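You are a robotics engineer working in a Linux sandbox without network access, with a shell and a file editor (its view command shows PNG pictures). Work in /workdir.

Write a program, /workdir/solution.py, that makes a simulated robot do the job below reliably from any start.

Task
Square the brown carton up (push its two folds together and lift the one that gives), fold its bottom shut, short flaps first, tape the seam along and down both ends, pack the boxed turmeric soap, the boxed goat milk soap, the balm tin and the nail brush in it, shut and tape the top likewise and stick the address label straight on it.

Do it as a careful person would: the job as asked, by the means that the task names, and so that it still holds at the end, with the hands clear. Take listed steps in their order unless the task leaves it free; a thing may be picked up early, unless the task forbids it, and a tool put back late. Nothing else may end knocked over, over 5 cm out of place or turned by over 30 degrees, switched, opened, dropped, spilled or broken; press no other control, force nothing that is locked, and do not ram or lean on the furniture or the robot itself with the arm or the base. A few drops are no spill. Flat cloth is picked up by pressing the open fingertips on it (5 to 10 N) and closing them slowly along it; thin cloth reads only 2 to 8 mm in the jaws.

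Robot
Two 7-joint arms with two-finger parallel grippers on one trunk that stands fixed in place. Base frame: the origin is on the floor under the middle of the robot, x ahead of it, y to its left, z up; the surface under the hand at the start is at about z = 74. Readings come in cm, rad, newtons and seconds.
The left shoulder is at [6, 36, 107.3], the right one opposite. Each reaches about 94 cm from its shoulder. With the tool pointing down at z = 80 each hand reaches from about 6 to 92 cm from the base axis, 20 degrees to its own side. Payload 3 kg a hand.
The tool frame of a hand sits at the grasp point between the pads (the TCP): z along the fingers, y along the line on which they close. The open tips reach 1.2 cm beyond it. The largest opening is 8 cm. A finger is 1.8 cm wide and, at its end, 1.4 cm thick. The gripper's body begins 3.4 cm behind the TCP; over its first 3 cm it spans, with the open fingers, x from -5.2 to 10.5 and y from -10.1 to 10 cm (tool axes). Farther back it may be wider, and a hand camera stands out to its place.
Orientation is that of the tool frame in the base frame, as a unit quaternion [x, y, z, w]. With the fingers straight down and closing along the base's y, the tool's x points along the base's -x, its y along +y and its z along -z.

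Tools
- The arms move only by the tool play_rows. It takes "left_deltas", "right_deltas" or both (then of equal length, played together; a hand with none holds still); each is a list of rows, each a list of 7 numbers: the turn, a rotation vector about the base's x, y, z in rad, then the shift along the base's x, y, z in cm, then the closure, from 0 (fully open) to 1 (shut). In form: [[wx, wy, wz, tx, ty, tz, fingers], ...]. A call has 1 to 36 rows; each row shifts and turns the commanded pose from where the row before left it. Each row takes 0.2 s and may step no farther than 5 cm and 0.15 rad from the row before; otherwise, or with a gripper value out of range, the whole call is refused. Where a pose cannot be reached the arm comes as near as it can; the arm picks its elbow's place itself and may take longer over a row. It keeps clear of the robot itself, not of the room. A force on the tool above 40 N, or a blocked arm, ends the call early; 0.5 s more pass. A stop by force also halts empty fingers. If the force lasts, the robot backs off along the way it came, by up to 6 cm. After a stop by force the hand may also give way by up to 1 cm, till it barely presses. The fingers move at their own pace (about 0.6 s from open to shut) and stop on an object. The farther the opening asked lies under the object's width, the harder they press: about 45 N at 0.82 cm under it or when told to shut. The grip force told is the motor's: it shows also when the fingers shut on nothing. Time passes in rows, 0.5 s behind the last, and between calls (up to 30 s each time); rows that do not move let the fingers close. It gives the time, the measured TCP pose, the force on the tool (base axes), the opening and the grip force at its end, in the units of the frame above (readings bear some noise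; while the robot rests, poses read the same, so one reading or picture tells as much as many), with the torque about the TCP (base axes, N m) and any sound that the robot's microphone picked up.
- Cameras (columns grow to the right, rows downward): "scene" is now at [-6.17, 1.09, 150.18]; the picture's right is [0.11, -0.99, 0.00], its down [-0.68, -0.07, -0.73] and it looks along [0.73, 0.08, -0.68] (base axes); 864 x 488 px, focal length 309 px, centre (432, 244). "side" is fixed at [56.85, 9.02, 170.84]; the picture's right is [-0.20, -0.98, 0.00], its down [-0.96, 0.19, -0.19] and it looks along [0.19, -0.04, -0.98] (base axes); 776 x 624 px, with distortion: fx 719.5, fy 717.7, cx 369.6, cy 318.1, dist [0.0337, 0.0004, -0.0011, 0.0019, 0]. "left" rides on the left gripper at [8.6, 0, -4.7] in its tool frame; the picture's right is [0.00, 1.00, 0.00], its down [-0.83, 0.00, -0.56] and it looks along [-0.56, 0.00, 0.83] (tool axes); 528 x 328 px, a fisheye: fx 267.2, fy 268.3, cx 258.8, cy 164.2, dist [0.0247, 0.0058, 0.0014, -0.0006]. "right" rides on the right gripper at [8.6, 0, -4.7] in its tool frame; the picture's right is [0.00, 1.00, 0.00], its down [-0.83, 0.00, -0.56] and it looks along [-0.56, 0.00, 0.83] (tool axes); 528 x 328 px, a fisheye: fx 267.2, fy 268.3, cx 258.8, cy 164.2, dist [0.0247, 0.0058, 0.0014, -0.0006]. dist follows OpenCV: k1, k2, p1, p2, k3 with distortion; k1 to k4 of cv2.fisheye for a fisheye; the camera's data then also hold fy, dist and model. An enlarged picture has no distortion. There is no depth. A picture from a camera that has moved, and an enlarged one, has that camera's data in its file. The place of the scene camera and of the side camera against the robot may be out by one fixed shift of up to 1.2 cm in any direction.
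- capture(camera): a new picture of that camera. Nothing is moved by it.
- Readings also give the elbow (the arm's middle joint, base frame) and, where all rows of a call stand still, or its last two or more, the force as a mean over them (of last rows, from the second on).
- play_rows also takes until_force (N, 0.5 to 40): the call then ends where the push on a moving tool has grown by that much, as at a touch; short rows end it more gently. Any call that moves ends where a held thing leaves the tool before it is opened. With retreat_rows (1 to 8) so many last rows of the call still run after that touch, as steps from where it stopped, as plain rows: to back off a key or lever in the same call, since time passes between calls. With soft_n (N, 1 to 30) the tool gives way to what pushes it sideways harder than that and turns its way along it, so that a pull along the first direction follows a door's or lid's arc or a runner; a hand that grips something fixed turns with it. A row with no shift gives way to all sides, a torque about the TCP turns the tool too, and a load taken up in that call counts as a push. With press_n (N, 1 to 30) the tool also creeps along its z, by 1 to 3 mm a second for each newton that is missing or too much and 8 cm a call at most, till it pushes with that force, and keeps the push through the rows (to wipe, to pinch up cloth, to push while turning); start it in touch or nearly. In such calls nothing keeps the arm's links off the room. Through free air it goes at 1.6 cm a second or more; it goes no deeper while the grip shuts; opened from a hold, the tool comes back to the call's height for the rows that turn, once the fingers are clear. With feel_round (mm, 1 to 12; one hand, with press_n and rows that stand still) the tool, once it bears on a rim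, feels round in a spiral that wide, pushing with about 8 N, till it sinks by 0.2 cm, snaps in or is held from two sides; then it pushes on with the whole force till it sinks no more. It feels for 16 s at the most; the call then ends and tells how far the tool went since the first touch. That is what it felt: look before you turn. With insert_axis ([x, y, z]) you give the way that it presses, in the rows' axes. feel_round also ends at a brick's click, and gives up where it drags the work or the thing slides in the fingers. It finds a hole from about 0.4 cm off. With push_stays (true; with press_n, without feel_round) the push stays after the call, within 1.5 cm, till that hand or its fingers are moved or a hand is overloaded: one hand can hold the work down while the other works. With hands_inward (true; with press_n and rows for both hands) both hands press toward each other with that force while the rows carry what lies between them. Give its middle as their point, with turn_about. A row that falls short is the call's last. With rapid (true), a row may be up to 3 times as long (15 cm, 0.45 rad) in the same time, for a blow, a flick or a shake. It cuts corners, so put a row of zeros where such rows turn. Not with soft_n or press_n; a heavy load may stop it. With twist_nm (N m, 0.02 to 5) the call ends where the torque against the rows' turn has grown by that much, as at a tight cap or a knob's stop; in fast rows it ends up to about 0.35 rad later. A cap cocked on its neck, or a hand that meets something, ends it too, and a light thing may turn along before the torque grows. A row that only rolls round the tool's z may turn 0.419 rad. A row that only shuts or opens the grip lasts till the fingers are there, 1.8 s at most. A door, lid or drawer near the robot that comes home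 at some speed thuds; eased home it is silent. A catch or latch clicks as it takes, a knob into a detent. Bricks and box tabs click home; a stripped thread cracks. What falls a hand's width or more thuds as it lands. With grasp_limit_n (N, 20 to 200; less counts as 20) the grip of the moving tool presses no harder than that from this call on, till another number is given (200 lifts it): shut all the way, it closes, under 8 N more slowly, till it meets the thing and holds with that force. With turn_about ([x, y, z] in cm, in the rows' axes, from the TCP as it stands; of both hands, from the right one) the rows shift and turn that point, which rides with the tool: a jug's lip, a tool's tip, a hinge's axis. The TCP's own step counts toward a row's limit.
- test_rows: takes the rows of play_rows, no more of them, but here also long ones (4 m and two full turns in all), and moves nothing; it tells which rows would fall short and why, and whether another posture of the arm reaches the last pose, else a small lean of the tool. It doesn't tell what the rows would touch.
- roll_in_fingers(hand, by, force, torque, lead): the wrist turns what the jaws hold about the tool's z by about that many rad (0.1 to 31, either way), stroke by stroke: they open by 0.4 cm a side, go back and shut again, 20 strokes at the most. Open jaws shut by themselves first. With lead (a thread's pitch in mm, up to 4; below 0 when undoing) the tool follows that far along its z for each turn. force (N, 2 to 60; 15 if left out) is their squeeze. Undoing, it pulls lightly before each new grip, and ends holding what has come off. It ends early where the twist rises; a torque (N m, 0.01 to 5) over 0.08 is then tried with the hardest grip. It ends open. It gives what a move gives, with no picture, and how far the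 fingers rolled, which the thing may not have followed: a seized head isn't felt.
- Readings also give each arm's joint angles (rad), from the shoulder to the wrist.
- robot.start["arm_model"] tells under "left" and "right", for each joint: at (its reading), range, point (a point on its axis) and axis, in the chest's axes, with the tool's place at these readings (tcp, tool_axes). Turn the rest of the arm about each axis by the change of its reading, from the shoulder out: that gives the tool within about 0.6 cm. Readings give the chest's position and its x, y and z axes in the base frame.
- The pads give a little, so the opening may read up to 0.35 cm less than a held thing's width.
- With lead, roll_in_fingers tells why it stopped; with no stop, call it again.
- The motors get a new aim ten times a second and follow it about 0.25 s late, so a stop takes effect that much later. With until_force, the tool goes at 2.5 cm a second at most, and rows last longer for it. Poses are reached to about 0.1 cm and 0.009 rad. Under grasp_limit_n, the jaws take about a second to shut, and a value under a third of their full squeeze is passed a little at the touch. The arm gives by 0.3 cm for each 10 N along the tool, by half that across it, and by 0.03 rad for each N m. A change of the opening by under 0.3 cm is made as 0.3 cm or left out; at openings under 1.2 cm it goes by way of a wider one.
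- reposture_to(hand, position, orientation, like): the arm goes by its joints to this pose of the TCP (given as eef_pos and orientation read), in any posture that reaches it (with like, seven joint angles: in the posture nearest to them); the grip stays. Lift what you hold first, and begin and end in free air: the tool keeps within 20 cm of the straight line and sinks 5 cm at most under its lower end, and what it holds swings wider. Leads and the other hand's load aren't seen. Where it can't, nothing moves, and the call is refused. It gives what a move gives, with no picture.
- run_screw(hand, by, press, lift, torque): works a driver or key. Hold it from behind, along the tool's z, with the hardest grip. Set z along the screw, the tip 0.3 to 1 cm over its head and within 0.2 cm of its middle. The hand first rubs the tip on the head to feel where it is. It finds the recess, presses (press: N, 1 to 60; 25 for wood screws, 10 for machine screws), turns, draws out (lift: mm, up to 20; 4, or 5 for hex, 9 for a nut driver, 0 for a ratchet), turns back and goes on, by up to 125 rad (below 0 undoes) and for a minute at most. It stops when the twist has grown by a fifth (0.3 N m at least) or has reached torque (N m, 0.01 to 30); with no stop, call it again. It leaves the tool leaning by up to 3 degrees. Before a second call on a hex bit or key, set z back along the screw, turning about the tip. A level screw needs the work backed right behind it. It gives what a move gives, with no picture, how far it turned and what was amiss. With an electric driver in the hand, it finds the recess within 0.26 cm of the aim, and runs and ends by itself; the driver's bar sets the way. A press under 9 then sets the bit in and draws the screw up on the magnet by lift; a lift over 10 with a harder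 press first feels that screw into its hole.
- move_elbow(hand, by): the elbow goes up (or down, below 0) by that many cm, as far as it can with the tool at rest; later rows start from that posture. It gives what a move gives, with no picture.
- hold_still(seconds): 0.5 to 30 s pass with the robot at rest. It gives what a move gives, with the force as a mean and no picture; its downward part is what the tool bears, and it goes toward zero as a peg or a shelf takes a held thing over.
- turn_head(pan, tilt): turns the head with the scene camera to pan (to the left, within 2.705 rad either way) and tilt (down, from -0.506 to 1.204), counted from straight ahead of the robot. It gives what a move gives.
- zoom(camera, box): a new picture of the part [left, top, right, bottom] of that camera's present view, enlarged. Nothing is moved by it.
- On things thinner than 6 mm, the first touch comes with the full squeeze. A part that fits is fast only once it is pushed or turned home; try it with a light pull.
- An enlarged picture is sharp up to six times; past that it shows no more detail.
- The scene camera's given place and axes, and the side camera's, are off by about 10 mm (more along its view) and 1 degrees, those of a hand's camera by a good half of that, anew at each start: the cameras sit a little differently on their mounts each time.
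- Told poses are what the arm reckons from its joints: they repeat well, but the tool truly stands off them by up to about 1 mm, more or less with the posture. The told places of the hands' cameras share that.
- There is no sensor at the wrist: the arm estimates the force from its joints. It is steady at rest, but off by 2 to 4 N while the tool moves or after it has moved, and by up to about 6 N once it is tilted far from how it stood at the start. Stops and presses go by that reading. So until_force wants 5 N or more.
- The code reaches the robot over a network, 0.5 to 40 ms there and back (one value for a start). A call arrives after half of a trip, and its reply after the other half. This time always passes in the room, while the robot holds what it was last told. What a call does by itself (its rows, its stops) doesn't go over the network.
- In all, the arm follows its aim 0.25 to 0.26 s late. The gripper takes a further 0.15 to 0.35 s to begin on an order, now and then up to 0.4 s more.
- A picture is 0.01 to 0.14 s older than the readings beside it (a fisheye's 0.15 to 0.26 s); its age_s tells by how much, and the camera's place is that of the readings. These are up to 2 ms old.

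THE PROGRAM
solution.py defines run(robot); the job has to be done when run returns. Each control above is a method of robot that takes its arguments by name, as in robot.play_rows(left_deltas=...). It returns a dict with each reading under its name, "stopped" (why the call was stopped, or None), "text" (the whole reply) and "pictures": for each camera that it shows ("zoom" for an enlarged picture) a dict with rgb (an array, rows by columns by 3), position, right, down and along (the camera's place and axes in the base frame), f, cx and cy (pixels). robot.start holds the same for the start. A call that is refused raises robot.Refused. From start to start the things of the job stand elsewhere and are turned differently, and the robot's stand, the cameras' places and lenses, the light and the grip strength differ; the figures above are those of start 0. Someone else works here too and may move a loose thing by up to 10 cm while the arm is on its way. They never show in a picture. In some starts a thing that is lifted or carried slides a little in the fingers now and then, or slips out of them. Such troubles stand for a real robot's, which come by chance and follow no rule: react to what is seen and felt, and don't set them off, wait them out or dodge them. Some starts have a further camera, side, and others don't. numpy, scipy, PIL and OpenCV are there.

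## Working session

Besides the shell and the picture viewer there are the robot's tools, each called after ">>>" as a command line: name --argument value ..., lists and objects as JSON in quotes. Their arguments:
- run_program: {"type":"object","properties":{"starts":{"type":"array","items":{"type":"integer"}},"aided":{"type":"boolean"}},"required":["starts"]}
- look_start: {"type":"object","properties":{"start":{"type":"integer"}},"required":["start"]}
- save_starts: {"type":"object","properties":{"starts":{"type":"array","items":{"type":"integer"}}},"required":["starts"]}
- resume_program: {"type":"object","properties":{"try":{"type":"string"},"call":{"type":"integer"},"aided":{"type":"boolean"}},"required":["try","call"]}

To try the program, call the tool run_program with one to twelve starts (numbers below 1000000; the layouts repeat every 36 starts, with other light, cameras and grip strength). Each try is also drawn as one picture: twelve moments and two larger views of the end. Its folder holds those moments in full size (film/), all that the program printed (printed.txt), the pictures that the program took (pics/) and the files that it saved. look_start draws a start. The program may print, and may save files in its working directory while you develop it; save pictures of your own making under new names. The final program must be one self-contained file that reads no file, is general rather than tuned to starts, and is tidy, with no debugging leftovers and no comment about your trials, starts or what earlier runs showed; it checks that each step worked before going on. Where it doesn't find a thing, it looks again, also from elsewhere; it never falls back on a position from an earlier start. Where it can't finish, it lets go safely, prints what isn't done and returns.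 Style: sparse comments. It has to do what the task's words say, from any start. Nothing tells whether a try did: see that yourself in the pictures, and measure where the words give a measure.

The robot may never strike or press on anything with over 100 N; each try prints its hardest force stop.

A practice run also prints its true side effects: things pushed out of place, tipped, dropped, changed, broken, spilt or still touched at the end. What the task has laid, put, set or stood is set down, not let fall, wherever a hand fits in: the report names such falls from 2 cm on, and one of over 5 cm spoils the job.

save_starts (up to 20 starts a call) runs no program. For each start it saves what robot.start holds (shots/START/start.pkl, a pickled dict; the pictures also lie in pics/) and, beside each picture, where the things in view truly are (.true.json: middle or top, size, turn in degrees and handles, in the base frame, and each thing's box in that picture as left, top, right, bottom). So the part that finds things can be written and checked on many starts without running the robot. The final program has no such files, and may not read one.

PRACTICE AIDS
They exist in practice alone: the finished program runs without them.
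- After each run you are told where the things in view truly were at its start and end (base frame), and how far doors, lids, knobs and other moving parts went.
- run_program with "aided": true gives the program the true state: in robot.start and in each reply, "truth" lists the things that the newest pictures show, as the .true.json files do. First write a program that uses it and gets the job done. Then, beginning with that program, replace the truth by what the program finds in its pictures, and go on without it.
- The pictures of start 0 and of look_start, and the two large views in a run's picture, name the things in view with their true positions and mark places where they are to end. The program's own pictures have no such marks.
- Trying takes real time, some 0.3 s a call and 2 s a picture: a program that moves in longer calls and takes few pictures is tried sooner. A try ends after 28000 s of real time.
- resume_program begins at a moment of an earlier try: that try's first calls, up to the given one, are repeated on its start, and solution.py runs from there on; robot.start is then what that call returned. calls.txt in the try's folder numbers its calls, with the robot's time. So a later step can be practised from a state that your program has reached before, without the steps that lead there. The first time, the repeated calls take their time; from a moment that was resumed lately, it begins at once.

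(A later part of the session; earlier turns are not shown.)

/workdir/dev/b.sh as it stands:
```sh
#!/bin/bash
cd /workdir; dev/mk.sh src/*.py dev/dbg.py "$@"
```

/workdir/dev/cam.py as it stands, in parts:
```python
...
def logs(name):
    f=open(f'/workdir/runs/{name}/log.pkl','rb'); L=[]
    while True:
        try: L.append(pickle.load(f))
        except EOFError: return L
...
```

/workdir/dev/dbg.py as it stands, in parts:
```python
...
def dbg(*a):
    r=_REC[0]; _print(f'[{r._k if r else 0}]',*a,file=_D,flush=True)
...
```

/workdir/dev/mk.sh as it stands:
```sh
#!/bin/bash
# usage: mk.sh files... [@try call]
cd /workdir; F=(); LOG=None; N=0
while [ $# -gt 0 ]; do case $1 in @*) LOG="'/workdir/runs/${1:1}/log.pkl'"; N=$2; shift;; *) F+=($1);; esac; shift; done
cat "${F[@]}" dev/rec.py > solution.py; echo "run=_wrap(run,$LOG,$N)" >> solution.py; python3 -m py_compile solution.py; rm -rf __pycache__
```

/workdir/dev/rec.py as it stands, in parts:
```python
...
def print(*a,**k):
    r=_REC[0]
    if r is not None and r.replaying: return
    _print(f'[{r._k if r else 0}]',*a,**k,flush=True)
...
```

```bash
cd /workdir; cat > dev/grasps.py <<'EOF'
import sys,glob,re; sys.path.insert(0,'/workdir/dev')
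import cam,numpy as np
from scipy.spatial.transform import Rotation as Ro
for d in sorted(sum((glob.glob(f'/workdir/runs/{a}*') for a in sys.argv[1:]),[])):
    name=d.split('/')[-1]
    try: txt=open(d+'/dbg.txt').read().split('\n')
    except: continue
    ids=[int(m[1]) for l,l2 in zip(txt,txt[1:]) if 'FIT take_good' in l and (m:=re.match(r'\[(\d+)\]\s+go lift',l2))]
    if not ids: continue
    L=cam.logs(name); o=[]
    for i in ids:
        r=L[i][2]; R=Ro.from_quat(r['left_orientation']).as_matrix()
        o.append(f"{i}: lean {np.degrees(np.arcsin(R[2,1])):.0f} z{r['left_eef_pos'][2]:.1f} {'STOP' if r['stopped'] else 'w%.2f'%L[i+1][2]['left_width']}")
    print(name,' | '.join(o),flush=True)
EOF
timeout 550 python3 dev/grasps.py 085 08[0-2] 07
```

```text
070_start21 284: lean -0 z76.5 w5.59 | 310: lean -0 z76.3 w5.59 | 340: lean -0 z76.9 w5.25 | 367: lean 0 z76.6 w3.54
070_start26 287: lean 0 z76.5 w5.60 | 312: lean 0 z76.6 w5.60 | 340: lean 0 z77.1 w5.25 | 379: lean 0 z76.9 w3.51
070_start3 283: lean -0 z76.5 w5.60 | 309: lean -0 z76.6 w5.60 | 340: lean -0 z77.3 w5.25 | 367: lean -0 z77.1 w3.50
072_start41 282: lean 0 z76.5 w5.59 | 306: lean 0 z76.4 w5.62 | 335: lean 0 z77.0 w5.24 | 362: lean 0 z76.7 w3.53
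072_start42 278: lean 0 z76.5 w5.62 | 304: lean 0 z76.3 w5.62 | 336: lean 0 z76.9 w5.26 | 359: lean -0 z76.8 w3.53
072_start43 282: lean 0 z76.6 w5.59 | 306: lean -0 z76.6 w5.59 | 336: lean 0 z77.1 w5.25 | 361: lean 0 z76.9 w3.54
072_start46 283: lean 0 z76.5 w5.61 | 308: lean 0 z76.3 w5.61 | 339: lean 0 z76.9 w5.25 | 364: lean 0 z76.7 w3.53
072_start49 286: lean -0 z76.4 w5.61 | 312: lean 0 z76.4 w5.61 | 341: lean 0 z76.9 w5.23 | 367: lean 0 z76.5 w3.53
072_start50 285: lean 0 z76.6 w5.61 | 311: lean 0 z76.4 w5.61 | 343: lean 0 z77.0 w5.25 | 366: lean 0 z76.8 w3.50
073_start51 284: lean 0 z76.5 w5.60 | 307: lean 0 z76.5 w5.60 | 333: lean 0 z77.1 w5.24 | 356: lean 0 z77.0 w3.53
073_start52 364: lean -0 z76.5 w5.60 | 388: lean -0 z76.4 w5.60 | 417: lean -0 z76.9 w5.27 | 443: lean -0 z76.6 w3.53
073_start53 283: lean 0 z76.5 w5.60 | 306: lean 0 z76.4 w5.60 | 336: lean 0 z77.0 w5.24 | 361: lean -10 z76.9 w3.56
073_start54 273: lean 0 z76.5 w5.60 | 296: lean 0 z76.3 w5.60 | 325: lean 0 z76.9 w5.26 | 350: lean -10 z76.6 w3.62
073_start55 280: lean -0 z76.5 w5.62 | 307: lean 0 z76.3 w5.62 | 338: lean -0 z77.0 w0.00 | 359: lean 0 z77.0 w5.26 | 382: lean -0 z76.8 w3.53
073_start56 278: lean 0 z76.5 w5.60 | 303: lean 0 z76.3 w5.60 | 333: lean 0 z76.9 w5.24 | 360: lean 0 z76.6 w3.54
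073_start58 388: lean 0 z76.6 w5.61 | 414: lean 0 z76.6 w5.61 | 445: lean 0 z77.1 w5.27 | 472: lean 0 z76.9 w3.54
073_start59 276: lean 0 z76.6 w5.61 | 302: lean 0 z76.5 w0.00 | 320: lean 0 z76.7 w5.61 | 351: lean 0 z77.2 w5.26 | 374: lean 0 z76.8 w3.54
073_start60 370: lean 0 z76.5 w5.60 | 393: lean -0 z76.4 w5.60 | 421: lean 0 z77.0 w5.25 | 446: lean -0 z77.0 w3.54
073_start61 371: lean 0 z76.5 w5.60 | 396: lean -0 z76.5 w5.60 | 426: lean 0 z77.0 w5.23 | 453: lean 0 z76.8 w3.53
073_start76 288: lean 0 z76.4 w5.59 | 314: lean 0 z76.3 w5.59 | 345: lean -0 z76.9 w5.29 | 368: lean -0 z76.7 w3.55
073_start81 283: lean 0 z76.6 w5.60 | 309: lean 0 z76.6 w5.60 | 339: lean 0 z77.2 w5.24 | 365: lean 0 z77.0 w3.50
077_start112 303: lean 10 z76.7 w5.87 | 329: lean -0 z76.3 w5.62 | 360: lean -0 z77.0 w5.26 | 387: lean -0 z76.6 w3.53
077_start120 300: lean 0 z76.4 w5.59 | 325: lean 0 z76.5 w5.59 | 355: lean 0 z77.0 w5.25 | 380: lean 0 z76.6 w3.54
077_start63 296: lean -0 z76.9 w5.59 | 319: lean -0 z76.7 w5.60 | 349: lean 0 z77.3 w5.22 | 376: lean 0 z77.0 w3.51
077_start64 307: lean 10 z76.7 w5.83 | 333: lean -0 z76.4 w5.59 | 363: lean 0 z77.0 w5.24 | 390: lean 0 z76.8 w3.52
077_start65 310: lean 0 z76.5 w5.60 | 336: lean 0 z76.3 w5.60 | 385: lean 0 z77.1 w5.26 | 408: lean 0 z76.9 w3.53
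077_start67 301: lean 10 z76.7 w5.89 | 327: lean -0 z76.3 w5.60 | 357: lean -0 z76.9 w5.26 | 382: lean 0 z76.7 w3.54
077_start68 304: lean 0 z76.5 w5.60 | 329: lean 0 z76.6 w5.60 | 357: lean 0 z77.1 w5.26 | 382: lean 0 z76.9 w3.51
077_start69 378: lean 0 z76.6 w5.60 | 404: lean 0 z76.6 w5.60 | 434: lean -0 z77.3 w5.20 | 461: lean 0 z77.2 w3.50
077_start70 303: lean 0 z76.7 w5.61 | 329: lean 0 z76.5 w5.61 | 359: lean 0 z77.1 w5.25 | 384: lean 0 z76.9 w3.55
077_start71 303: lean 0 z76.2 w5.61 | 329: lean 0 z76.1 w5.61 | 359: lean 0 z76.7 w5.27 | 384: lean -10 z76.6 w3.67
077_start73 303: lean 0 z76.6 w5.59 | 329: lean 0 z76.5 w5.59 | 359: lean 0 z77.1 w5.27 | 384: lean 0 z76.8 w3.54
082_start63 296: lean -0 z76.9 w5.59 | 319: lean -0 z76.7 w5.60 | 349: lean 0 z77.3 w5.22 | 376: lean 0 z77.0 w3.51
085_start121 311: lean 10 z77.3 w5.76 | 337: lean 0 z76.5 w5.60 | 366: lean -0 z77.1 w5.22 | 391: lean 0 z76.8 w3.53
085_start122 310: lean 10 z77.1 w5.76 | 337: lean 0 z76.5 w5.61 | 371: lean 0 z77.1 w5.26 | 394: lean 0 z76.9 w3.52
085_start123 306: lean -0 z76.6 w5.60 | 332: lean 0 z76.5 w5.60 | 361: lean 0 z77.1 w5.24 | 385: lean 0 z76.9 w3.52
085_start124 311: lean 10 z76.9 w5.81 | 337: lean 0 z76.5 w5.61 | 372: lean 0 z77.2 w5.25 | 395: lean 0 z77.0 w3.53
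085_start125 307: lean 10 z77.9 STOP | 321: lean 18 z77.7 w1.14 | 336: lean 18 z77.6 w5.80 | 361: lean -0 z76.3 w5.59 | 392: lean -0 z76.8 w5.25 | 417: lean 0 z76.6 w3.54
085_start126 309: lean -0 z76.5 w5.59 | 334: lean 0 z76.5 w5.59 | 366: lean -0 z76.8 w5.28 | 389: lean -10 z76.8 w3.58
085_start127 302: lean 0 z76.4 w5.62 | 326: lean -0 z76.3 w5.62 | 357: lean -0 z76.8 w5.23 | 384: lean -0 z76.7 w3.55
085_start128 297: lean 0 z76.5 w5.60 | 322: lean -0 z76.4 w5.60 | 353: lean 0 z76.9 w5.25 | 376: lean -0 z76.6 w3.54
085_start129 307: lean -0 z76.3 w5.60 | 332: lean -0 z76.3 w5.60 | 361: lean -0 z76.8 w5.25 | 387: lean -0 z76.8 w3.54
085_start52 301: lean 0 z76.5 w5.60 | 327: lean -0 z76.4 w5.60 | 359: lean 0 z76.9 w5.27 | 383: lean 0 z76.6 w3.53
085_start69 310: lean -0 z76.5 w5.60 | 336: lean -0 z76.5 w5.60 | 369: lean 0 z77.1 w5.22 | 398: lean 1 z77.1 w3.52
```

```bash
cd /workdir; dev/b.sh; python3 -m py_compile solution.py && echo ok
```

```text
ok
```

>>> run_program --starts '[56,130,131,132,133,134,135,136,137,138,139,140]' --aided true

```text
start 56: the program ran to its end; ended at 954 s after 583 calls; force stops 0; side effects: none; picture: runs/086_start56/film.png
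truly, at the start (base frame, cm): brown carton middle [73.0, 0.6, 74.2], turned -89.0 degrees; boxed turmeric soap middle [62.5, 25.1, 75.8], turned -96.0 degrees; brown carton inside top [68.8, 0.5, 81.8], turned -89.0 degrees; boxed goat milk soap middle [64.2, 37.0, 75.8], turned -91.0 degrees; balm tin middle [72.3, 23.2, 75.8], turned -98.0 degrees; nail brush middle [74.4, 35.0, 75.9], turned -104.0 degrees; address label middle [89.0, 25.1, 81.5], turned -108.0 degrees; brown carton back bottom flap middle [64.6, -14.5, 75.1], turned to 0.0 degrees (shut 90.0, open 0.0); brown carton front bottom flap middle [64.3, 0.5, 74.2], turned to 0.0 degrees (shut 90.0, open 0.0); brown carton left bottom flap middle [64.7, 4.0, 74.8], turned to 0.0 degrees (shut 90.0, open 0.0); goods mat middle [68.5, 30.3, 74.2], turned -98.0 degrees; brown carton right bottom flap middle [65.0, -18.0, 74.4], turned to -0.0 degrees (shut 90.0, open 0.0); brown carton back wall middle [73.2, -14.4, 75.1], turned to 178.0 degrees (shut 90.0, open 0.0); brown carton left wall middle [72.9, 4.1, 74.8], turned to 2.0 degrees (shut 90.0, open 0.0); brown carton back top flap middle [81.8, -14.3, 75.1], turned to 0.0 degrees (shut 90.0, open 0.0); brown carton front top flap middle [81.6, 0.7, 74.2], turned to 0.0 degrees (shut 90.0, open 0.0)
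truly, at the end (base frame, cm): brown carton middle [68.0, 2.9, 79.0], turned -18.0 degrees; boxed turmeric soap middle [64.6, -7.7, 75.7], turned 72.0 degrees; brown carton inside top [65.5, -4.4, 74.8], turned -18.0 degrees; boxed goat milk soap middle [64.4, -7.7, 78.3], turned -108.0 degrees; balm tin middle [66.9, -0.1, 75.7], turned -26.0 degrees; nail brush middle [64.9, -6.3, 81.0], turned 73.0 degrees; address label middle [66.3, -0.8, 84.0], turned -108.0 degrees; brown carton back top flap middle [64.4, -8.1, 83.8], turned to 90.3 degrees (shut 90.0, open 0.0); brown carton front top flap middle [66.8, -0.7, 83.8], turned to 90.5 degrees (shut 90.0, open 0.0); brown carton left top flap middle [58.6, -2.1, 83.2], turned to 92.8 degrees (shut 90.0, open 0.0); brown carton right top flap middle [72.6, -6.7, 83.3], turned to 92.4 degrees (shut 90.0, open 0.0); brown carton back wall middle [63.2, -11.7, 79.0], turned to 90.4 degrees (shut 90.0, open 0.0); brown carton left wall middle [55.0, -0.9, 79.0], turned to 89.6 degrees (shut 90.0, open 0.0); brown carton right wall middle [76.2, -7.9, 79.0], turned to 89.6 degrees (shut 90.0, open 0.0); brown carton back bottom flap middle [64.4, -8.1, 74.2], turned to 90.0 degrees (shut 90.0, open 0.0); brown carton front bottom flap middle [66.8, -0.7, 74.2], turned to 90.0 degrees (shut 90.0, open 0.0)
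truly, parts that move: brown carton back bottom flap turns from 90 (shut) to 0 (open) degrees: 0 at the start, -1.9 to 90.5 on the way, 90 at the end; brown carton front bottom flap turns from 90 (shut) to 0 (open) degrees: 0 at the start, 0 to 90.5 on the way, 90 at the end; brown carton left bottom flap turns from 90 (shut) to 0 (open) degrees: 0 at the start, 0 to 158.5 on the way, 90.1 at the end; brown carton right bottom flap turns from 90 (shut) to 0 (open) degrees: -0 at the start, -0.3 to 158.3 on the way, 90 at the end; brown carton back wall turns from 90 (shut) to 0 (open) degrees: 178 at the start, 45 to 178 on the way, 90.4 at the end; brown carton left wall turns from 90 (shut) to 0 (open) degrees: 2 at the start, 2 to 135 on the way, 89.6 at the end; brown carton back top flap turns from 90 (shut) to 0 (open) degrees: 0 at the start, -96.5 to 90.5 on the way, 90.3 at the end; brown carton front top flap turns from 90 (shut) to 0 (open) degrees: 0 at the start, -96.8 to 90.5 on the way, 90.5 at the end
[583] The carton is packed, taped and labelled.

start 130: the program ran to its end; ended at 957 s after 594 calls; force stops 0; side effects: none; picture: runs/086_start130/film.png
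truly, at the start (base frame, cm): brown carton middle [73.6, 1.5, 74.2], turned -93.0 degrees; boxed turmeric soap middle [60.4, 24.2, 75.8], turned -89.0 degrees; brown carton inside top [69.4, 1.8, 81.9], turned -93.0 degrees; boxed goat milk soap middle [60.9, 36.2, 75.8], turned -85.0 degrees; balm tin middle [70.4, 23.4, 75.8], turned -92.0 degrees; nail brush middle [71.2, 35.4, 75.9], turned -98.0 degrees; address label middle [84.9, 22.8, 81.5], turned -108.0 degrees; brown carton back bottom flap middle [64.1, -12.9, 75.1], turned to 0.0 degrees (shut 90.0, open 0.0); goods mat middle [65.8, 30.0, 74.2], turned -92.0 degrees; brown carton front bottom flap middle [65.0, 2.0, 74.2], turned to 0.0 degrees (shut 90.0, open 0.0); brown carton right bottom flap middle [64.3, -16.5, 74.4], turned to 0.1 degrees (shut 90.0, open 0.0); brown carton left bottom flap middle [65.6, 5.5, 74.8], turned to 0.0 degrees (shut 90.0, open 0.0); brown carton back wall middle [72.8, -13.4, 75.1], turned to 178.0 degrees (shut 90.0, open 0.0); brown carton left wall middle [73.8, 5.0, 74.8], turned to 2.0 degrees (shut 90.0, open 0.0); brown carton back top flap middle [81.4, -13.9, 75.1], turned to 0.0 degrees (shut 90.0, open 0.0)
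truly, at the end (base frame, cm): brown carton middle [67.8, 3.5, 79.0], turned -18.0 degrees; boxed turmeric soap middle [64.7, -7.3, 75.6], turned 72.0 degrees; brown carton inside top [65.5, -3.8, 74.8], turned -18.0 degrees; boxed goat milk soap middle [64.7, -7.2, 78.2], turned -108.0 degrees; balm tin middle [67.1, 0.2, 75.6], turned -20.0 degrees; nail brush middle [65.1, -5.9, 81.0], turned 72.0 degrees; address label middle [66.3, -0.4, 84.0], turned -107.0 degrees; brown carton front top flap middle [66.7, -0.1, 83.8], turned to 90.4 degrees (shut 90.0, open 0.0); brown carton back top flap middle [64.6, -7.6, 83.8], turned to 90.3 degrees (shut 90.0, open 0.0); brown carton left top flap middle [58.6, -1.5, 83.3], turned to 92.2 degrees (shut 90.0, open 0.0); brown carton right top flap middle [72.6, -6.2, 83.2], turned to 93.0 degrees (shut 90.0, open 0.0); brown carton back wall middle [63.4, -11.2, 79.0], turned to 91.3 degrees (shut 90.0, open 0.0); brown carton right wall middle [76.3, -7.3, 79.0], turned to 88.7 degrees (shut 90.0, open 0.0); brown carton left wall middle [55.0, -0.4, 79.0], turned to 88.7 degrees (shut 90.0, open 0.0); brown carton front bottom flap middle [66.7, -0.1, 74.2], turned to 90.0 degrees (shut 90.0, open 0.0); brown carton back bottom flap middle [64.6, -7.6, 74.2], turned to 90.0 degrees (shut 90.0, open 0.0)
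truly, parts that move: brown carton back bottom flap turns from 90 (shut) to 0 (open) degrees: 0 at the start, -1.9 to 90.4 on the way, 90 at the end; brown carton front bottom flap turns from 90 (shut) to 0 (open) degrees: 0 at the start, -1.4 to 90.5 on the way, 90 at the end; brown carton right bottom flap turns from 90 (shut) to 0 (open) degrees: 0.1 at the start, 0 to 157 on the way, 89.9 at the end; brown carton left bottom flap turns from 90 (shut) to 0 (open) degrees: 0 at the start, 0 to 158.2 on the way, 89.9 at the end; brown carton back wall turns from 90 (shut) to 0 (open) degrees: 178 at the start, 45.4 to 178 on the way, 91.3 at the end; brown carton left wall turns from 90 (shut) to 0 (open) degrees: 2 at the start, 2 to 134.6 on the way, 88.7 at the end; brown carton back top flap turns from 90 (shut) to 0 (open) degrees: 0 at the start, -96.1 to 90.4 on the way, 90.3 at the end; brown carton right wall turns from 90 (shut) to 0 (open) degrees: 2 at the start, 2 to 88.9 on the way, 88.7 at the end
[594] The carton is packed, taped and labelled.

start 131: the program ran to its end; ended at 924 s after 574 calls; force stops 0; side effects: none; picture: runs/086_start131/film.png
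truly, at the start (base frame, cm): brown carton middle [72.4, -0.2, 74.2], turned -83.0 degrees; boxed turmeric soap middle [64.5, 23.3, 75.8], turned -85.0 degrees; brown carton inside top [68.2, -0.6, 81.8], turned -83.0 degrees; boxed goat milk soap middle [64.1, 35.3, 75.8], turned -81.0 degrees; balm tin middle [74.5, 23.2, 75.8], turned -88.0 degrees; nail brush middle [74.5, 35.2, 75.9], turned -94.0 degrees; address label middle [86.4, 24.9, 81.5], turned -90.0 degrees; goods mat middle [69.5, 29.5, 74.2], turned -88.0 degrees; brown carton front bottom flap middle [63.8, -1.2, 74.2], turned to 0.0 degrees (shut 90.0, open 0.0); brown carton left bottom flap middle [63.8, 2.4, 74.8], turned to 0.0 degrees (shut 90.0, open 0.0); brown carton back bottom flap middle [65.6, -16.0, 75.1], turned to 0.0 degrees (shut 90.0, open 0.0)
truly, at the end (base frame, cm): brown carton middle [68.4, 2.6, 79.0], turned -19.0 degrees; boxed turmeric soap middle [65.1, -7.4, 75.7], turned 72.0 degrees; brown carton inside top [65.9, -4.7, 74.8], turned -19.0 degrees; boxed goat milk soap middle [64.9, -8.0, 78.2], turned -109.0 degrees; balm tin middle [67.3, -0.6, 75.7], turned -31.0 degrees; nail brush middle [65.4, -6.7, 81.0], turned -109.0 degrees; address label middle [66.8, -1.0, 84.0], turned -108.0 degrees; brown carton back top flap middle [64.7, -8.3, 83.8], turned to 90.4 degrees (shut 90.0, open 0.0); brown carton front top flap middle [67.2, -1.0, 83.8], turned to 90.5 degrees (shut 90.0, open 0.0); brown carton right top flap middle [72.9, -7.0, 83.2], turned to 92.7 degrees (shut 90.0, open 0.0); brown carton left top flap middle [58.9, -2.3, 83.3], turned to 92.4 degrees (shut 90.0, open 0.0); brown carton back wall middle [63.5, -11.9, 79.0], turned to 90.1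 degrees (shut 90.0, open 0.0); brown carton right wall middle [76.5, -8.2, 79.0], turned to 89.9 degrees (shut 90.0, open 0.0); brown carton left wall middle [55.3, -1.1, 79.0], turned to 89.9 degrees (shut 90.0, open 0.0); brown carton back bottom flap middle [64.7, -8.3, 74.2], turned to 90.0 degrees (shut 90.0, open 0.0); brown carton front bottom flap middle [67.2, -1.0, 74.2], turned to 90.0 degrees (shut 90.0, open 0.0)
truly, parts that move: brown carton front bottom flap turns from 90 (shut) to 0 (open) degrees: 0 at the start, 0 to 90.5 on the way, 90 at the end; brown carton left bottom flap turns from 90 (shut) to 0 (open) degrees: 0 at the start, 0 to 157.8 on the way, 89.7 at the end; brown carton back bottom flap turns from 90 (shut) to 0 (open) degrees: 0 at the start, -1.9 to 90.5 on the way, 90 at the end; brown carton left wall turns from 90 (shut) to 0 (open) degrees: 2 at the start, 2 to 135 on the way, 89.9 at the end; brown carton back wall turns from 90 (shut) to 0 (open) degrees: 178 at the start, 45 to 178 on the way, 90.1 at the end; brown carton back top flap turns from 90 (shut) to 0 (open) degrees: 0 at the start, -97.3 to 90.5 on the way, 90.4 at the end; brown carton left top flap turns from 90 (shut) to 0 (open) degrees: 0 at the start, -17.3 to 155.8 on the way, 92.4 at the end; brown carton right bottom flap turns from 90 (shut) to 0 (open) degrees: -0 at the start, -0 to 155.8 on the way, 90 at the end
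[574] The carton is packed, taped and labelled.

start 132: the program ran to its end; ended at 940 s after 570 calls; force stops 0; side effects: none; picture: runs/086_start132/film.png
truly, at the start (base frame, cm): brown carton middle [73.0, 1.9, 74.2], turned -89.0 degrees; boxed turmeric soap middle [61.4, 23.8, 75.8], turned -91.0 degrees; brown carton inside top [68.7, 1.8, 81.8], turned -89.0 degrees; boxed goat milk soap middle [62.1, 35.8, 75.8], turned -86.0 degrees; balm tin middle [71.4, 22.7, 75.8], turned -93.0 degrees; nail brush middle [72.5, 34.7, 75.9], turned -99.0 degrees; address label middle [84.0, 21.2, 81.5], turned -90.0 degrees; brown carton front bottom flap middle [64.3, 1.7, 74.2], turned to 0.0 degrees (shut 90.0, open 0.0); brown carton back bottom flap middle [64.7, -13.2, 75.1], turned to 0.0 degrees (shut 90.0, open 0.0); brown carton left bottom flap middle [64.6, 5.3, 74.8], turned to 0.0 degrees (shut 90.0, open 0.0); brown carton right bottom flap middle [65.1, -16.7, 74.4], turned to 0.1 degrees (shut 90.0, open 0.0); goods mat middle [67.0, 29.5, 74.2], turned -93.0 degrees; brown carton back wall middle [73.3, -13.0, 75.1], turned to 178.0 degrees (shut 90.0, open 0.0); brown carton left wall middle [72.9, 5.5, 74.8], turned to 2.0 degrees (shut 90.0, open 0.0); brown carton left top flap middle [81.1, 5.6, 74.8], turned to 0.0 degrees (shut 90.0, open 0.0); brown carton front top flap middle [81.6, 2.1, 74.2], turned to 0.0 degrees (shut 90.0, open 0.0)
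truly, at the end (base frame, cm): brown carton middle [67.7, 3.3, 79.0], turned -18.0 degrees; boxed turmeric soap middle [64.5, -7.4, 75.6], turned 72.0 degrees; brown carton inside top [65.3, -4.0, 74.8], turned -18.0 degrees; boxed goat milk soap middle [64.3, -7.1, 78.2], turned -108.0 degrees; balm tin middle [66.8, 0.1, 75.6], turned -21.0 degrees; nail brush middle [64.6, -6.3, 81.0], turned 72.0 degrees; address label middle [66.1, -0.5, 84.0], turned -107.0 degrees; brown carton back top flap middle [64.3, -7.8, 83.8], turned to 90.4 degrees (shut 90.0, open 0.0); brown carton front top flap middle [66.5, -0.4, 83.8], turned to 90.4 degrees (shut 90.0, open 0.0); brown carton left top flap middle [58.4, -1.7, 83.3], turned to 92.0 degrees (shut 90.0, open 0.0); brown carton right top flap middle [72.4, -6.4, 83.3], turned to 91.8 degrees (shut 90.0, open 0.0); brown carton back wall middle [63.1, -11.4, 79.0], turned to 91.1 degrees (shut 90.0, open 0.0); brown carton left wall middle [54.8, -0.6, 79.0], turned to 88.9 degrees (shut 90.0, open 0.0); brown carton right wall middle [76.0, -7.5, 79.0], turned to 88.9 degrees (shut 90.0, open 0.0); brown carton back bottom flap middle [64.3, -7.8, 74.2], turned to 90.0 degrees (shut 90.0, open 0.0); brown carton front bottom flap middle [66.5, -0.4, 74.2], turned to 90.0 degrees (shut 90.0, open 0.0)
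truly, parts that move: brown carton front bottom flap turns from 90 (shut) to 0 (open) degrees: 0 at the start, 0 to 90.4 on the way, 90 at the end; brown carton back bottom flap turns from 90 (shut) to 0 (open) degrees: 0 at the start, -1.9 to 90.4 on the way, 90 at the end; brown carton left bottom flap turns from 90 (shut) to 0 (open) degrees: 0 at the start, 0 to 156.8 on the way, 89.7 at the end; brown carton right bottom flap turns from 90 (shut) to 0 (open) degrees: 0.1 at the start, -0 to 155.9 on the way, 89.9 at the end; brown carton back wall turns from 90 (shut) to 0 (open) degrees: 178 at the start, 45.3 to 178 on the way, 91.1 at the end; brown carton left wall turns from 90 (shut) to 0 (open) degrees: 2 at the start, 2 to 134.7 on the way, 88.9 at the end; brown carton left top flap turns from 90 (shut) to 0 (open) degrees: 0 at the start, -17.3 to 156.7 on the way, 92 at the end; brown carton front top flap turns from 90 (shut) to 0 (open) degrees: 0 at the start, -95.7 to 90.4 on the way, 90.4 at the end
[570] The carton is packed, taped and labelled.

start 133: the program ran to its end; ended at 941 s after 580 calls; force stops 0; side effects: none; picture: runs/086_start133/film.png
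truly, at the start (base frame, cm): brown carton middle [71.3, 1.6, 74.2], turned -82.0 degrees; boxed turmeric soap middle [64.7, 22.5, 75.8], turned -77.0 degrees; brown carton inside top [67.1, 1.0, 81.9], turned -82.0 degrees; boxed goat milk soap middle [62.6, 34.3, 75.8], turned -73.0 degrees; balm tin middle [74.7, 23.7, 75.8], turned -80.0 degrees; nail brush middle [72.9, 35.6, 75.9], turned -86.0 degrees; address label middle [86.5, 24.1, 81.5], turned -94.0 degrees; brown carton left bottom flap middle [62.6, 3.9, 74.8], turned to 0.0 degrees (shut 90.0, open 0.0); brown carton front bottom flap middle [62.7, 0.3, 74.2], turned to 0.0 degrees (shut 90.0, open 0.0); brown carton back bottom flap middle [64.9, -14.5, 75.1], turned to 0.0 degrees (shut 90.0, open 0.0); goods mat middle [68.8, 29.3, 74.2], turned -80.0 degrees; brown carton left wall middle [70.8, 5.1, 74.8], turned to 2.0 degrees (shut 90.0, open 0.0)
truly, at the end (base frame, cm): brown carton middle [67.4, 2.2, 79.0], turned -17.0 degrees; boxed turmeric soap middle [64.7, -7.9, 75.6], turned -107.0 degrees; brown carton inside top [65.1, -5.1, 74.8], turned -17.0 degrees; boxed goat milk soap middle [64.5, -8.6, 78.2], turned -107.0 degrees; balm tin middle [66.9, -1.2, 75.6], turned -22.0 degrees; nail brush middle [64.9, -7.6, 81.0], turned 73.0 degrees; address label middle [66.2, -1.6, 84.0], turned -106.0 degrees; brown carton front top flap middle [66.3, -1.5, 83.8], turned to 90.3 degrees (shut 90.0, open 0.0); brown carton back top flap middle [64.6, -9.0, 83.8], turned to 90.3 degrees (shut 90.0, open 0.0); brown carton left top flap middle [58.4, -2.9, 83.3], turned to 91.4 degrees (shut 90.0, open 0.0); brown carton right top flap middle [72.4, -7.6, 83.2], turned to 92.8 degrees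 (shut 90.0, open 0.0); brown carton back wall middle [63.5, -12.7, 79.0], turned to 92.5 degrees (shut 90.0, open 0.0); brown carton right wall middle [76.1, -8.6, 79.0], turned to 87.5 degrees (shut 90.0, open 0.0); brown carton left wall middle [54.7, -2.0, 79.0], turned to 87.5 degrees (shut 90.0, open 0.0); brown carton front bottom flap middle [66.3, -1.5, 74.2], turned to 90.0 degrees (shut 90.0, open 0.0); brown carton back bottom flap middle [64.6, -9.0, 74.2], turned to 90.0 degrees (shut 90.0, open 0.0)
truly, parts that move: brown carton left bottom flap turns from 90 (shut) to 0 (open) degrees: 0 at the start, 0 to 160 on the way, 90.8 at the end; brown carton front bottom flap turns from 90 (shut) to 0 (open) degrees: 0 at the start, 0 to 90.4 on the way, 90 at the end; brown carton back bottom flap turns from 90 (shut) to 0 (open) degrees: 0 at the start, -1.9 to 90.4 on the way, 90 at the end; brown carton left wall turns from 90 (shut) to 0 (open) degrees: 2 at the start, 2 to 134.8 on the way, 87.5 at the end; brown carton back wall turns from 90 (shut) to 0 (open) degrees: 178 at the start, 45.2 to 178 on the way, 92.5 at the end; brown carton back top flap turns from 90 (shut) to 0 (open) degrees: 0 at the start, -96 to 90.4 on the way, 90.3 at the end; brown carton left top flap turns from 90 (shut) to 0 (open) degrees: 0 at the start, -18.8 to 155.9 on the way, 91.4 at the end; brown carton right bottom flap turns from 90 (shut) to 0 (open) degrees: 0.2 at the start, -0.6 to 157.4 on the way, 89.9 at the end
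[580] The carton is packed, taped and labelled.

start 134: the program ran to its end; ended at 947 s after 569 calls; force stops 0; side effects: none; picture: runs/086_start134/film.png
truly, at the start (base frame, cm): brown carton middle [68.6, -0.9, 74.2], turned -103.0 degrees; boxed turmeric soap middle [62.9, 23.7, 75.8], turned -96.0 degrees; brown carton inside top [64.5, 0.0, 81.8], turned -103.0 degrees; boxed goat milk soap middle [64.6, 35.5, 75.8], turned -91.0 degrees; balm tin middle [72.7, 21.7, 75.8], turned -98.0 degrees; nail brush middle [74.8, 33.6, 75.9], turned -104.0 degrees; address label middle [88.2, 23.1, 81.5], turned -93.0 degrees; brown carton back bottom flap middle [56.7, -13.5, 75.1], turned to 0.0 degrees (shut 90.0, open 0.0); brown carton right bottom flap middle [56.3, -17.0, 74.4], turned to -0.0 degrees (shut 90.0, open 0.0); brown carton back wall middle [65.1, -15.5, 75.1], turned to 178.0 degrees (shut 90.0, open 0.0); brown carton front bottom flap middle [60.2, 1.1, 74.2], turned to 0.0 degrees (shut 90.0, open 0.0); goods mat middle [68.9, 28.9, 74.2], turned -98.0 degrees; brown carton left bottom flap middle [61.4, 4.4, 74.8], turned to 0.0 degrees (shut 90.0, open 0.0); brown carton back top flap middle [73.5, -17.5, 75.1], turned to 0.0 degrees (shut 90.0, open 0.0); brown carton left wall middle [69.4, 2.5, 74.8], turned to 2.0 degrees (shut 90.0, open 0.0); brown carton front top flap middle [77.0, -2.9, 74.2], turned to 0.0 degrees (shut 90.0, open 0.0)
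truly, at the end (base frame, cm): brown carton middle [67.7, 2.3, 79.0], turned -18.0 degrees; boxed turmeric soap middle [64.7, -7.7, 75.7], turned 72.0 degrees; brown carton inside top [65.3, -5.0, 74.8], turned -18.0 degrees; boxed goat milk soap middle [64.4, -8.3, 78.2], turned -108.0 degrees; balm tin middle [66.9, -0.9, 75.6], turned -27.0 degrees; nail brush middle [64.8, -7.1, 81.0], turned 72.0 degrees; address label middle [66.2, -1.4, 84.0], turned -108.0 degrees; brown carton back top flap middle [64.3, -8.7, 83.8], turned to 90.4 degrees (shut 90.0, open 0.0); brown carton front top flap middle [66.5, -1.3, 83.8], turned to 90.4 degrees (shut 90.0, open 0.0); brown carton right top flap middle [72.4, -7.4, 83.2], turned to 93.8 degrees (shut 90.0, open 0.0); brown carton left top flap middle [58.4, -2.6, 83.2], turned to 92.7 degrees (shut 90.0, open 0.0); brown carton back wall middle [63.1, -12.3, 79.0], turned to 91.2 degrees (shut 90.0, open 0.0); brown carton right wall middle [76.0, -8.5, 79.0], turned to 88.8 degrees (shut 90.0, open 0.0); brown carton left wall middle [54.8, -1.5, 79.0], turned to 88.8 degrees (shut 90.0, open 0.0); brown carton back bottom flap middle [64.3, -8.7, 74.2], turned to 90.0 degrees (shut 90.0, open 0.0); brown carton front bottom flap middle [66.5, -1.3, 74.2], turned to 90.0 degrees (shut 90.0, open 0.0)
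truly, parts that move: brown carton back bottom flap turns from 90 (shut) to 0 (open) degrees: 0 at the start, -2 to 90.4 on the way, 90 at the end; brown carton right bottom flap turns from 90 (shut) to 0 (open) degrees: -0 at the start, -0.6 to 156.8 on the way, 89.8 at the end; brown carton back wall turns from 90 (shut) to 0 (open) degrees: 178 at the start, 45 to 178 on the way, 91.2 at the end; brown carton front bottom flap turns from 90 (shut) to 0 (open) degrees: 0 at the start, 0 to 90.5 on the way, 90 at the end; brown carton left bottom flap turns from 90 (shut) to 0 (open) degrees: 0 at the start, 0 to 160.3 on the way, 91 at the end; brown carton back top flap turns from 90 (shut) to 0 (open) degrees: 0 at the start, -96.2 to 90.5 on the way, 90.4 at the end; brown carton left wall turns from 90 (shut) to 0 (open) degrees: 2 at the start, 2 to 135 on the way, 88.8 at the end; brown carton front top flap turns from 90 (shut) to 0 (open) degrees: 0 at the start, -97.6 to 90.5 on the way, 90.4 at the end
[569] The carton is packed, taped and labelled.

start 135: the program ran to its end; ended at 947 s after 581 calls; force stops 0; side effects: none; picture: runs/086_start135/film.png
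truly, at the start (base frame, cm): brown carton middle [69.8, 2.2, 74.2], turned -82.0 degrees; boxed turmeric soap middle [61.4, 24.4, 75.8], turned -93.0 degrees; brown carton inside top [65.7, 1.6, 81.9], turned -82.0 degrees; boxed goat milk soap middle [62.6, 36.3, 75.8], turned -88.0 degrees; balm tin middle [71.3, 22.9, 75.8], turned -96.0 degrees; nail brush middle [72.9, 34.8, 75.9], turned -102.0 degrees; address label middle [85.9, 22.0, 81.5], turned -101.0 degrees; goods mat middle [67.2, 29.9, 74.2], turned -96.0 degrees; brown carton left bottom flap middle [61.2, 4.5, 74.8], turned to 0.0 degrees (shut 90.0, open 0.0); brown carton front bottom flap middle [61.3, 1.0, 74.2], turned to 0.0 degrees (shut 90.0, open 0.0); brown carton back bottom flap middle [63.4, -13.8, 75.1], turned to 0.0 degrees (shut 90.0, open 0.0); brown carton left wall middle [69.3, 5.7, 74.8], turned to 2.0 degrees (shut 90.0, open 0.0)
truly, at the end (base frame, cm): brown carton middle [67.6, 2.8, 79.0], turned -17.0 degrees; boxed turmeric soap middle [64.7, -7.4, 75.6], turned -108.0 degrees; brown carton inside top [65.4, -4.6, 74.8], turned -17.0 degrees; boxed goat milk soap middle [64.5, -7.9, 78.2], turned -107.0 degrees; balm tin middle [66.9, -0.3, 75.6], turned -22.0 degrees; nail brush middle [64.9, -6.4, 81.0], turned 73.0 degrees; address label middle [66.3, -1.1, 84.0], turned -107.0 degrees; brown carton back top flap middle [64.4, -8.3, 83.8], turned to 90.3 degrees (shut 90.0, open 0.0); brown carton front top flap middle [66.5, -0.9, 83.8], turned to 90.4 degrees (shut 90.0, open 0.0); brown carton right top flap middle [72.5, -6.8, 83.2], turned to 93.2 degrees (shut 90.0, open 0.0); brown carton left top flap middle [58.4, -2.4, 83.3], turned to 91.9 degrees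 (shut 90.0, open 0.0); brown carton back wall middle [63.3, -12.0, 79.0], turned to 90.8 degrees (shut 90.0, open 0.0); brown carton right wall middle [76.1, -7.9, 79.0], turned to 89.2 degrees (shut 90.0, open 0.0); brown carton left wall middle [54.8, -1.3, 79.0], turned to 89.2 degrees (shut 90.0, open 0.0); brown carton back bottom flap middle [64.4, -8.3, 74.2], turned to 90.0 degrees (shut 90.0, open 0.0); brown carton front bottom flap middle [66.5, -0.9, 74.2], turned to 90.0 degrees (shut 90.0, open 0.0)
truly, parts that move: brown carton left bottom flap turns from 90 (shut) to 0 (open) degrees: 0 at the start, 0 to 159.3 on the way, 90.5 at the end; brown carton front bottom flap turns from 90 (shut) to 0 (open) degrees: 0 at the start, 0 to 90.5 on the way, 90 at the end; brown carton back bottom flap turns from 90 (shut) to 0 (open) degrees: 0 at the start, -1.9 to 90.4 on the way, 90 at the end; brown carton left wall turns from 90 (shut) to 0 (open) degrees: 2 at the start, 2 to 134.9 on the way, 89.2 at the end; brown carton left top flap turns from 90 (shut) to 0 (open) degrees: 0 at the start, -18.2 to 155.3 on the way, 91.9 at the end; brown carton back wall turns from 90 (shut) to 0 (open) degrees: 178 at the start, 45.1 to 178 on the way, 90.8 at the end; brown carton back top flap turns from 90 (shut) to 0 (open) degrees: 0 at the start, -97.9 to 90.4 on the way, 90.3 at the end; brown carton right bottom flap turns from 90 (shut) to 0 (open) degrees: 0.2 at the start, -0.4 to 155.9 on the way, 90 at the end
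[581] The carton is packed, taped and labelled.

start 136: the program ran to its end; ended at 950 s after 583 calls; force stops 0; side effects: none; picture: runs/086_start136/film.png
truly, at the start (base frame, cm): brown carton middle [72.7, 4.0, 74.2], turned -96.0 degrees; boxed turmeric soap middle [60.7, 25.2, 75.8], turned -97.0 degrees; brown carton inside top [68.5, 4.4, 81.8], turned -96.0 degrees; boxed goat milk soap middle [62.7, 37.1, 75.8], turned -92.0 degrees; balm tin middle [70.5, 23.1, 75.8], turned -99.0 degrees; nail brush middle [72.8, 34.9, 75.9], turned -105.0 degrees; address label middle [86.3, 21.2, 81.5], turned -100.0 degrees; goods mat middle [66.8, 30.3, 74.2], turned -99.0 degrees; brown carton back bottom flap middle [62.5, -10.0, 75.1], turned to 0.0 degrees (shut 90.0, open 0.0); brown carton left bottom flap middle [64.9, 8.4, 74.8], turned to 0.0 degrees (shut 90.0, open 0.0); brown carton right bottom flap middle [62.6, -13.5, 74.4], turned to -0.0 degrees (shut 90.0, open 0.0); brown carton front bottom flap middle [64.1, 4.9, 74.2], turned to 0.0 degrees (shut 90.0, open 0.0)
truly, at the end (base frame, cm): brown carton middle [67.5, 2.6, 79.0], turned -18.0 degrees; boxed turmeric soap middle [64.2, -7.6, 75.7], turned -109.0 degrees; brown carton inside top [65.1, -4.7, 74.8], turned -18.0 degrees; boxed goat milk soap middle [64.1, -8.0, 78.3], turned -108.0 degrees; balm tin middle [66.6, -0.6, 75.7], turned -27.0 degrees; nail brush middle [64.5, -6.5, 81.0], turned 72.0 degrees; address label middle [65.8, -1.1, 84.0], turned -108.0 degrees; brown carton back top flap middle [64.0, -8.4, 83.8], turned to 90.4 degrees (shut 90.0, open 0.0); brown carton front top flap middle [66.3, -1.0, 83.8], turned to 90.5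 degrees (shut 90.0, open 0.0); brown carton right top flap middle [72.1, -7.0, 83.2], turned to 92.9 degrees (shut 90.0, open 0.0); brown carton left top flap middle [58.1, -2.4, 83.2], turned to 92.8 degrees (shut 90.0, open 0.0); brown carton back wall middle [62.8, -12.0, 79.0], turned to 90.5 degrees (shut 90.0, open 0.0); brown carton right wall middle [75.7, -8.2, 79.0], turned to 89.5 degrees (shut 90.0, open 0.0); brown carton left wall middle [54.5, -1.2, 79.0], turned to 89.5 degrees (shut 90.0, open 0.0); brown carton back bottom flap middle [64.0, -8.4, 74.2], turned to 90.1 degrees (shut 90.0, open 0.0); brown carton front bottom flap middle [66.3, -1.0, 74.2], turned to 90.1 degrees (shut 90.0, open 0.0)
truly, parts that move: brown carton back bottom flap turns from 90 (shut) to 0 (open) degrees: 0 at the start, -1.9 to 90.5 on the way, 90.1 at the end; brown carton left bottom flap turns from 90 (shut) to 0 (open) degrees: 0 at the start, 0 to 159 on the way, 90.4 at the end; brown carton right bottom flap turns from 90 (shut) to 0 (open) degrees: -0 at the start, -0.1 to 157.1 on the way, 90 at the end; brown carton front bottom flap turns from 90 (shut) to 0 (open) degrees: 0 at the start, 0 to 90.5 on the way, 90.1 at the end; brown carton left wall turns from 90 (shut) to 0 (open) degrees: 2 at the start, 2 to 134.9 on the way, 89.5 at the end; brown carton back wall turns from 90 (shut) to 0 (open) degrees: 178 at the start, 45.1 to 178 on the way, 90.5 at the end; brown carton back top flap turns from 90 (shut) to 0 (open) degrees: 0 at the start, -95.8 to 90.5 on the way, 90.4 at the end; brown carton left top flap turns from 90 (shut) to 0 (open) degrees: 0 at the start, -17.5 to 155.7 on the way, 92.8 at the end
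[583] The carton is packed, taped and labelled.

start 137: the program ran to its end; ended at 1212 s after 766 calls; force stops 1, the hardest at 40 N; side effects: none; picture: runs/086_start137/film.png
truly, at the start (base frame, cm): brown carton middle [68.3, 1.2, 74.2], turned -102.0 degrees; boxed turmeric soap middle [61.5, 25.9, 75.8], turned -102.0 degrees; brown carton inside top [64.2, 2.1, 81.9], turned -102.0 degrees; boxed goat milk soap middle [64.6, 37.5, 75.8], turned -98.0 degrees; balm tin middle [71.1, 22.8, 75.8], turned -105.0 degrees; nail brush middle [74.5, 34.3, 75.9], turned -111.0 degrees; address label middle [88.3, 25.1, 81.5], turned -97.0 degrees; brown carton back wall middle [65.1, -13.4, 75.1], turned to 178.0 degrees (shut 90.0, open 0.0); brown carton back bottom flap middle [56.7, -11.6, 75.1], turned to 0.0 degrees (shut 90.0, open 0.0); brown carton back top flap middle [73.6, -15.3, 75.1], turned to 0.0 degrees (shut 90.0, open 0.0); brown carton right bottom flap middle [56.3, -15.1, 74.4], turned to -0.0 degrees (shut 90.0, open 0.0); goods mat middle [68.1, 30.3, 74.2], turned -105.0 degrees; brown carton left wall middle [69.0, 4.6, 74.8], turned to 2.0 degrees (shut 90.0, open 0.0); brown carton front bottom flap middle [59.9, 3.0, 74.2], turned to 0.0 degrees (shut 90.0, open 0.0); brown carton front top flap middle [76.7, -0.6, 74.2], turned to 0.0 degrees (shut 90.0, open 0.0); brown carton left bottom flap middle [61.0, 6.4, 74.8], turned to 0.0 degrees (shut 90.0, open 0.0)
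truly, at the end (base frame, cm): brown carton middle [67.0, 1.9, 79.0], turned -18.0 degrees; boxed turmeric soap middle [63.9, -8.3, 75.7], turned 72.0 degrees; brown carton inside top [64.7, -5.4, 74.8], turned -18.0 degrees; boxed goat milk soap middle [63.8, -8.8, 78.2], turned 72.0 degrees; balm tin middle [66.0, -1.6, 75.6], turned -20.0 degrees; nail brush middle [64.2, -7.4, 81.0], turned -107.0 degrees; address label middle [65.4, -2.0, 84.0], turned -107.0 degrees; brown carton back top flap middle [63.7, -9.2, 83.8], turned to 90.3 degrees (shut 90.0, open 0.0); brown carton front top flap middle [65.8, -1.8, 83.8], turned to 90.5 degrees (shut 90.0, open 0.0); brown carton right top flap middle [71.8, -7.8, 83.3], turned to 92.0 degrees (shut 90.0, open 0.0); brown carton left top flap middle [57.8, -3.2, 83.2], turned to 92.9 degrees (shut 90.0, open 0.0); brown carton back wall middle [62.6, -12.9, 79.0], turned to 91.0 degrees (shut 90.0, open 0.0); brown carton left wall middle [54.1, -2.1, 79.0], turned to 89.0 degrees (shut 90.0, open 0.0); brown carton right wall middle [75.4, -8.9, 79.0], turned to 89.0 degrees (shut 90.0, open 0.0); brown carton back bottom flap middle [63.7, -9.2, 74.2], turned to 90.0 degrees (shut 90.0, open 0.0); brown carton front bottom flap middle [65.8, -1.8, 74.2], turned to 90.0 degrees (shut 90.0, open 0.0)
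truly, parts that move: brown carton back wall turns from 90 (shut) to 0 (open) degrees: 178 at the start, 45 to 178 on the way, 91 at the end; brown carton back bottom flap turns from 90 (shut) to 0 (open) degrees: 0 at the start, -1.9 to 90.4 on the way, 90 at the end; brown carton back top flap turns from 90 (shut) to 0 (open) degrees: 0 at the start, -96 to 90.4 on the way, 90.3 at the end; brown carton right bottom flap turns from 90 (shut) to 0 (open) degrees: -0 at the start, -0.3 to 157.5 on the way, 90 at the end; brown carton left wall turns from 90 (shut) to 0 (open) degrees: 2 at the start, 2 to 135 on the way, 89 at the end; brown carton front bottom flap turns from 90 (shut) to 0 (open) degrees: 0 at the start, 0 to 90.5 on the way, 90 at the end; brown carton front top flap turns from 90 (shut) to 0 (open) degrees: 0 at the start, -96.8 to 90.5 on the way, 90.5 at the end; brown carton left bottom flap turns from 90 (shut) to 0 (open) degrees: 0 at the start, 0 to 157.6 on the way, 89.7 at the end
[766] The carton is packed, taped and labelled.

start 138: the program ran to its end; ended at 1065 s after 656 calls; force stops 0; side effects: none; picture: runs/086_start138/film.png
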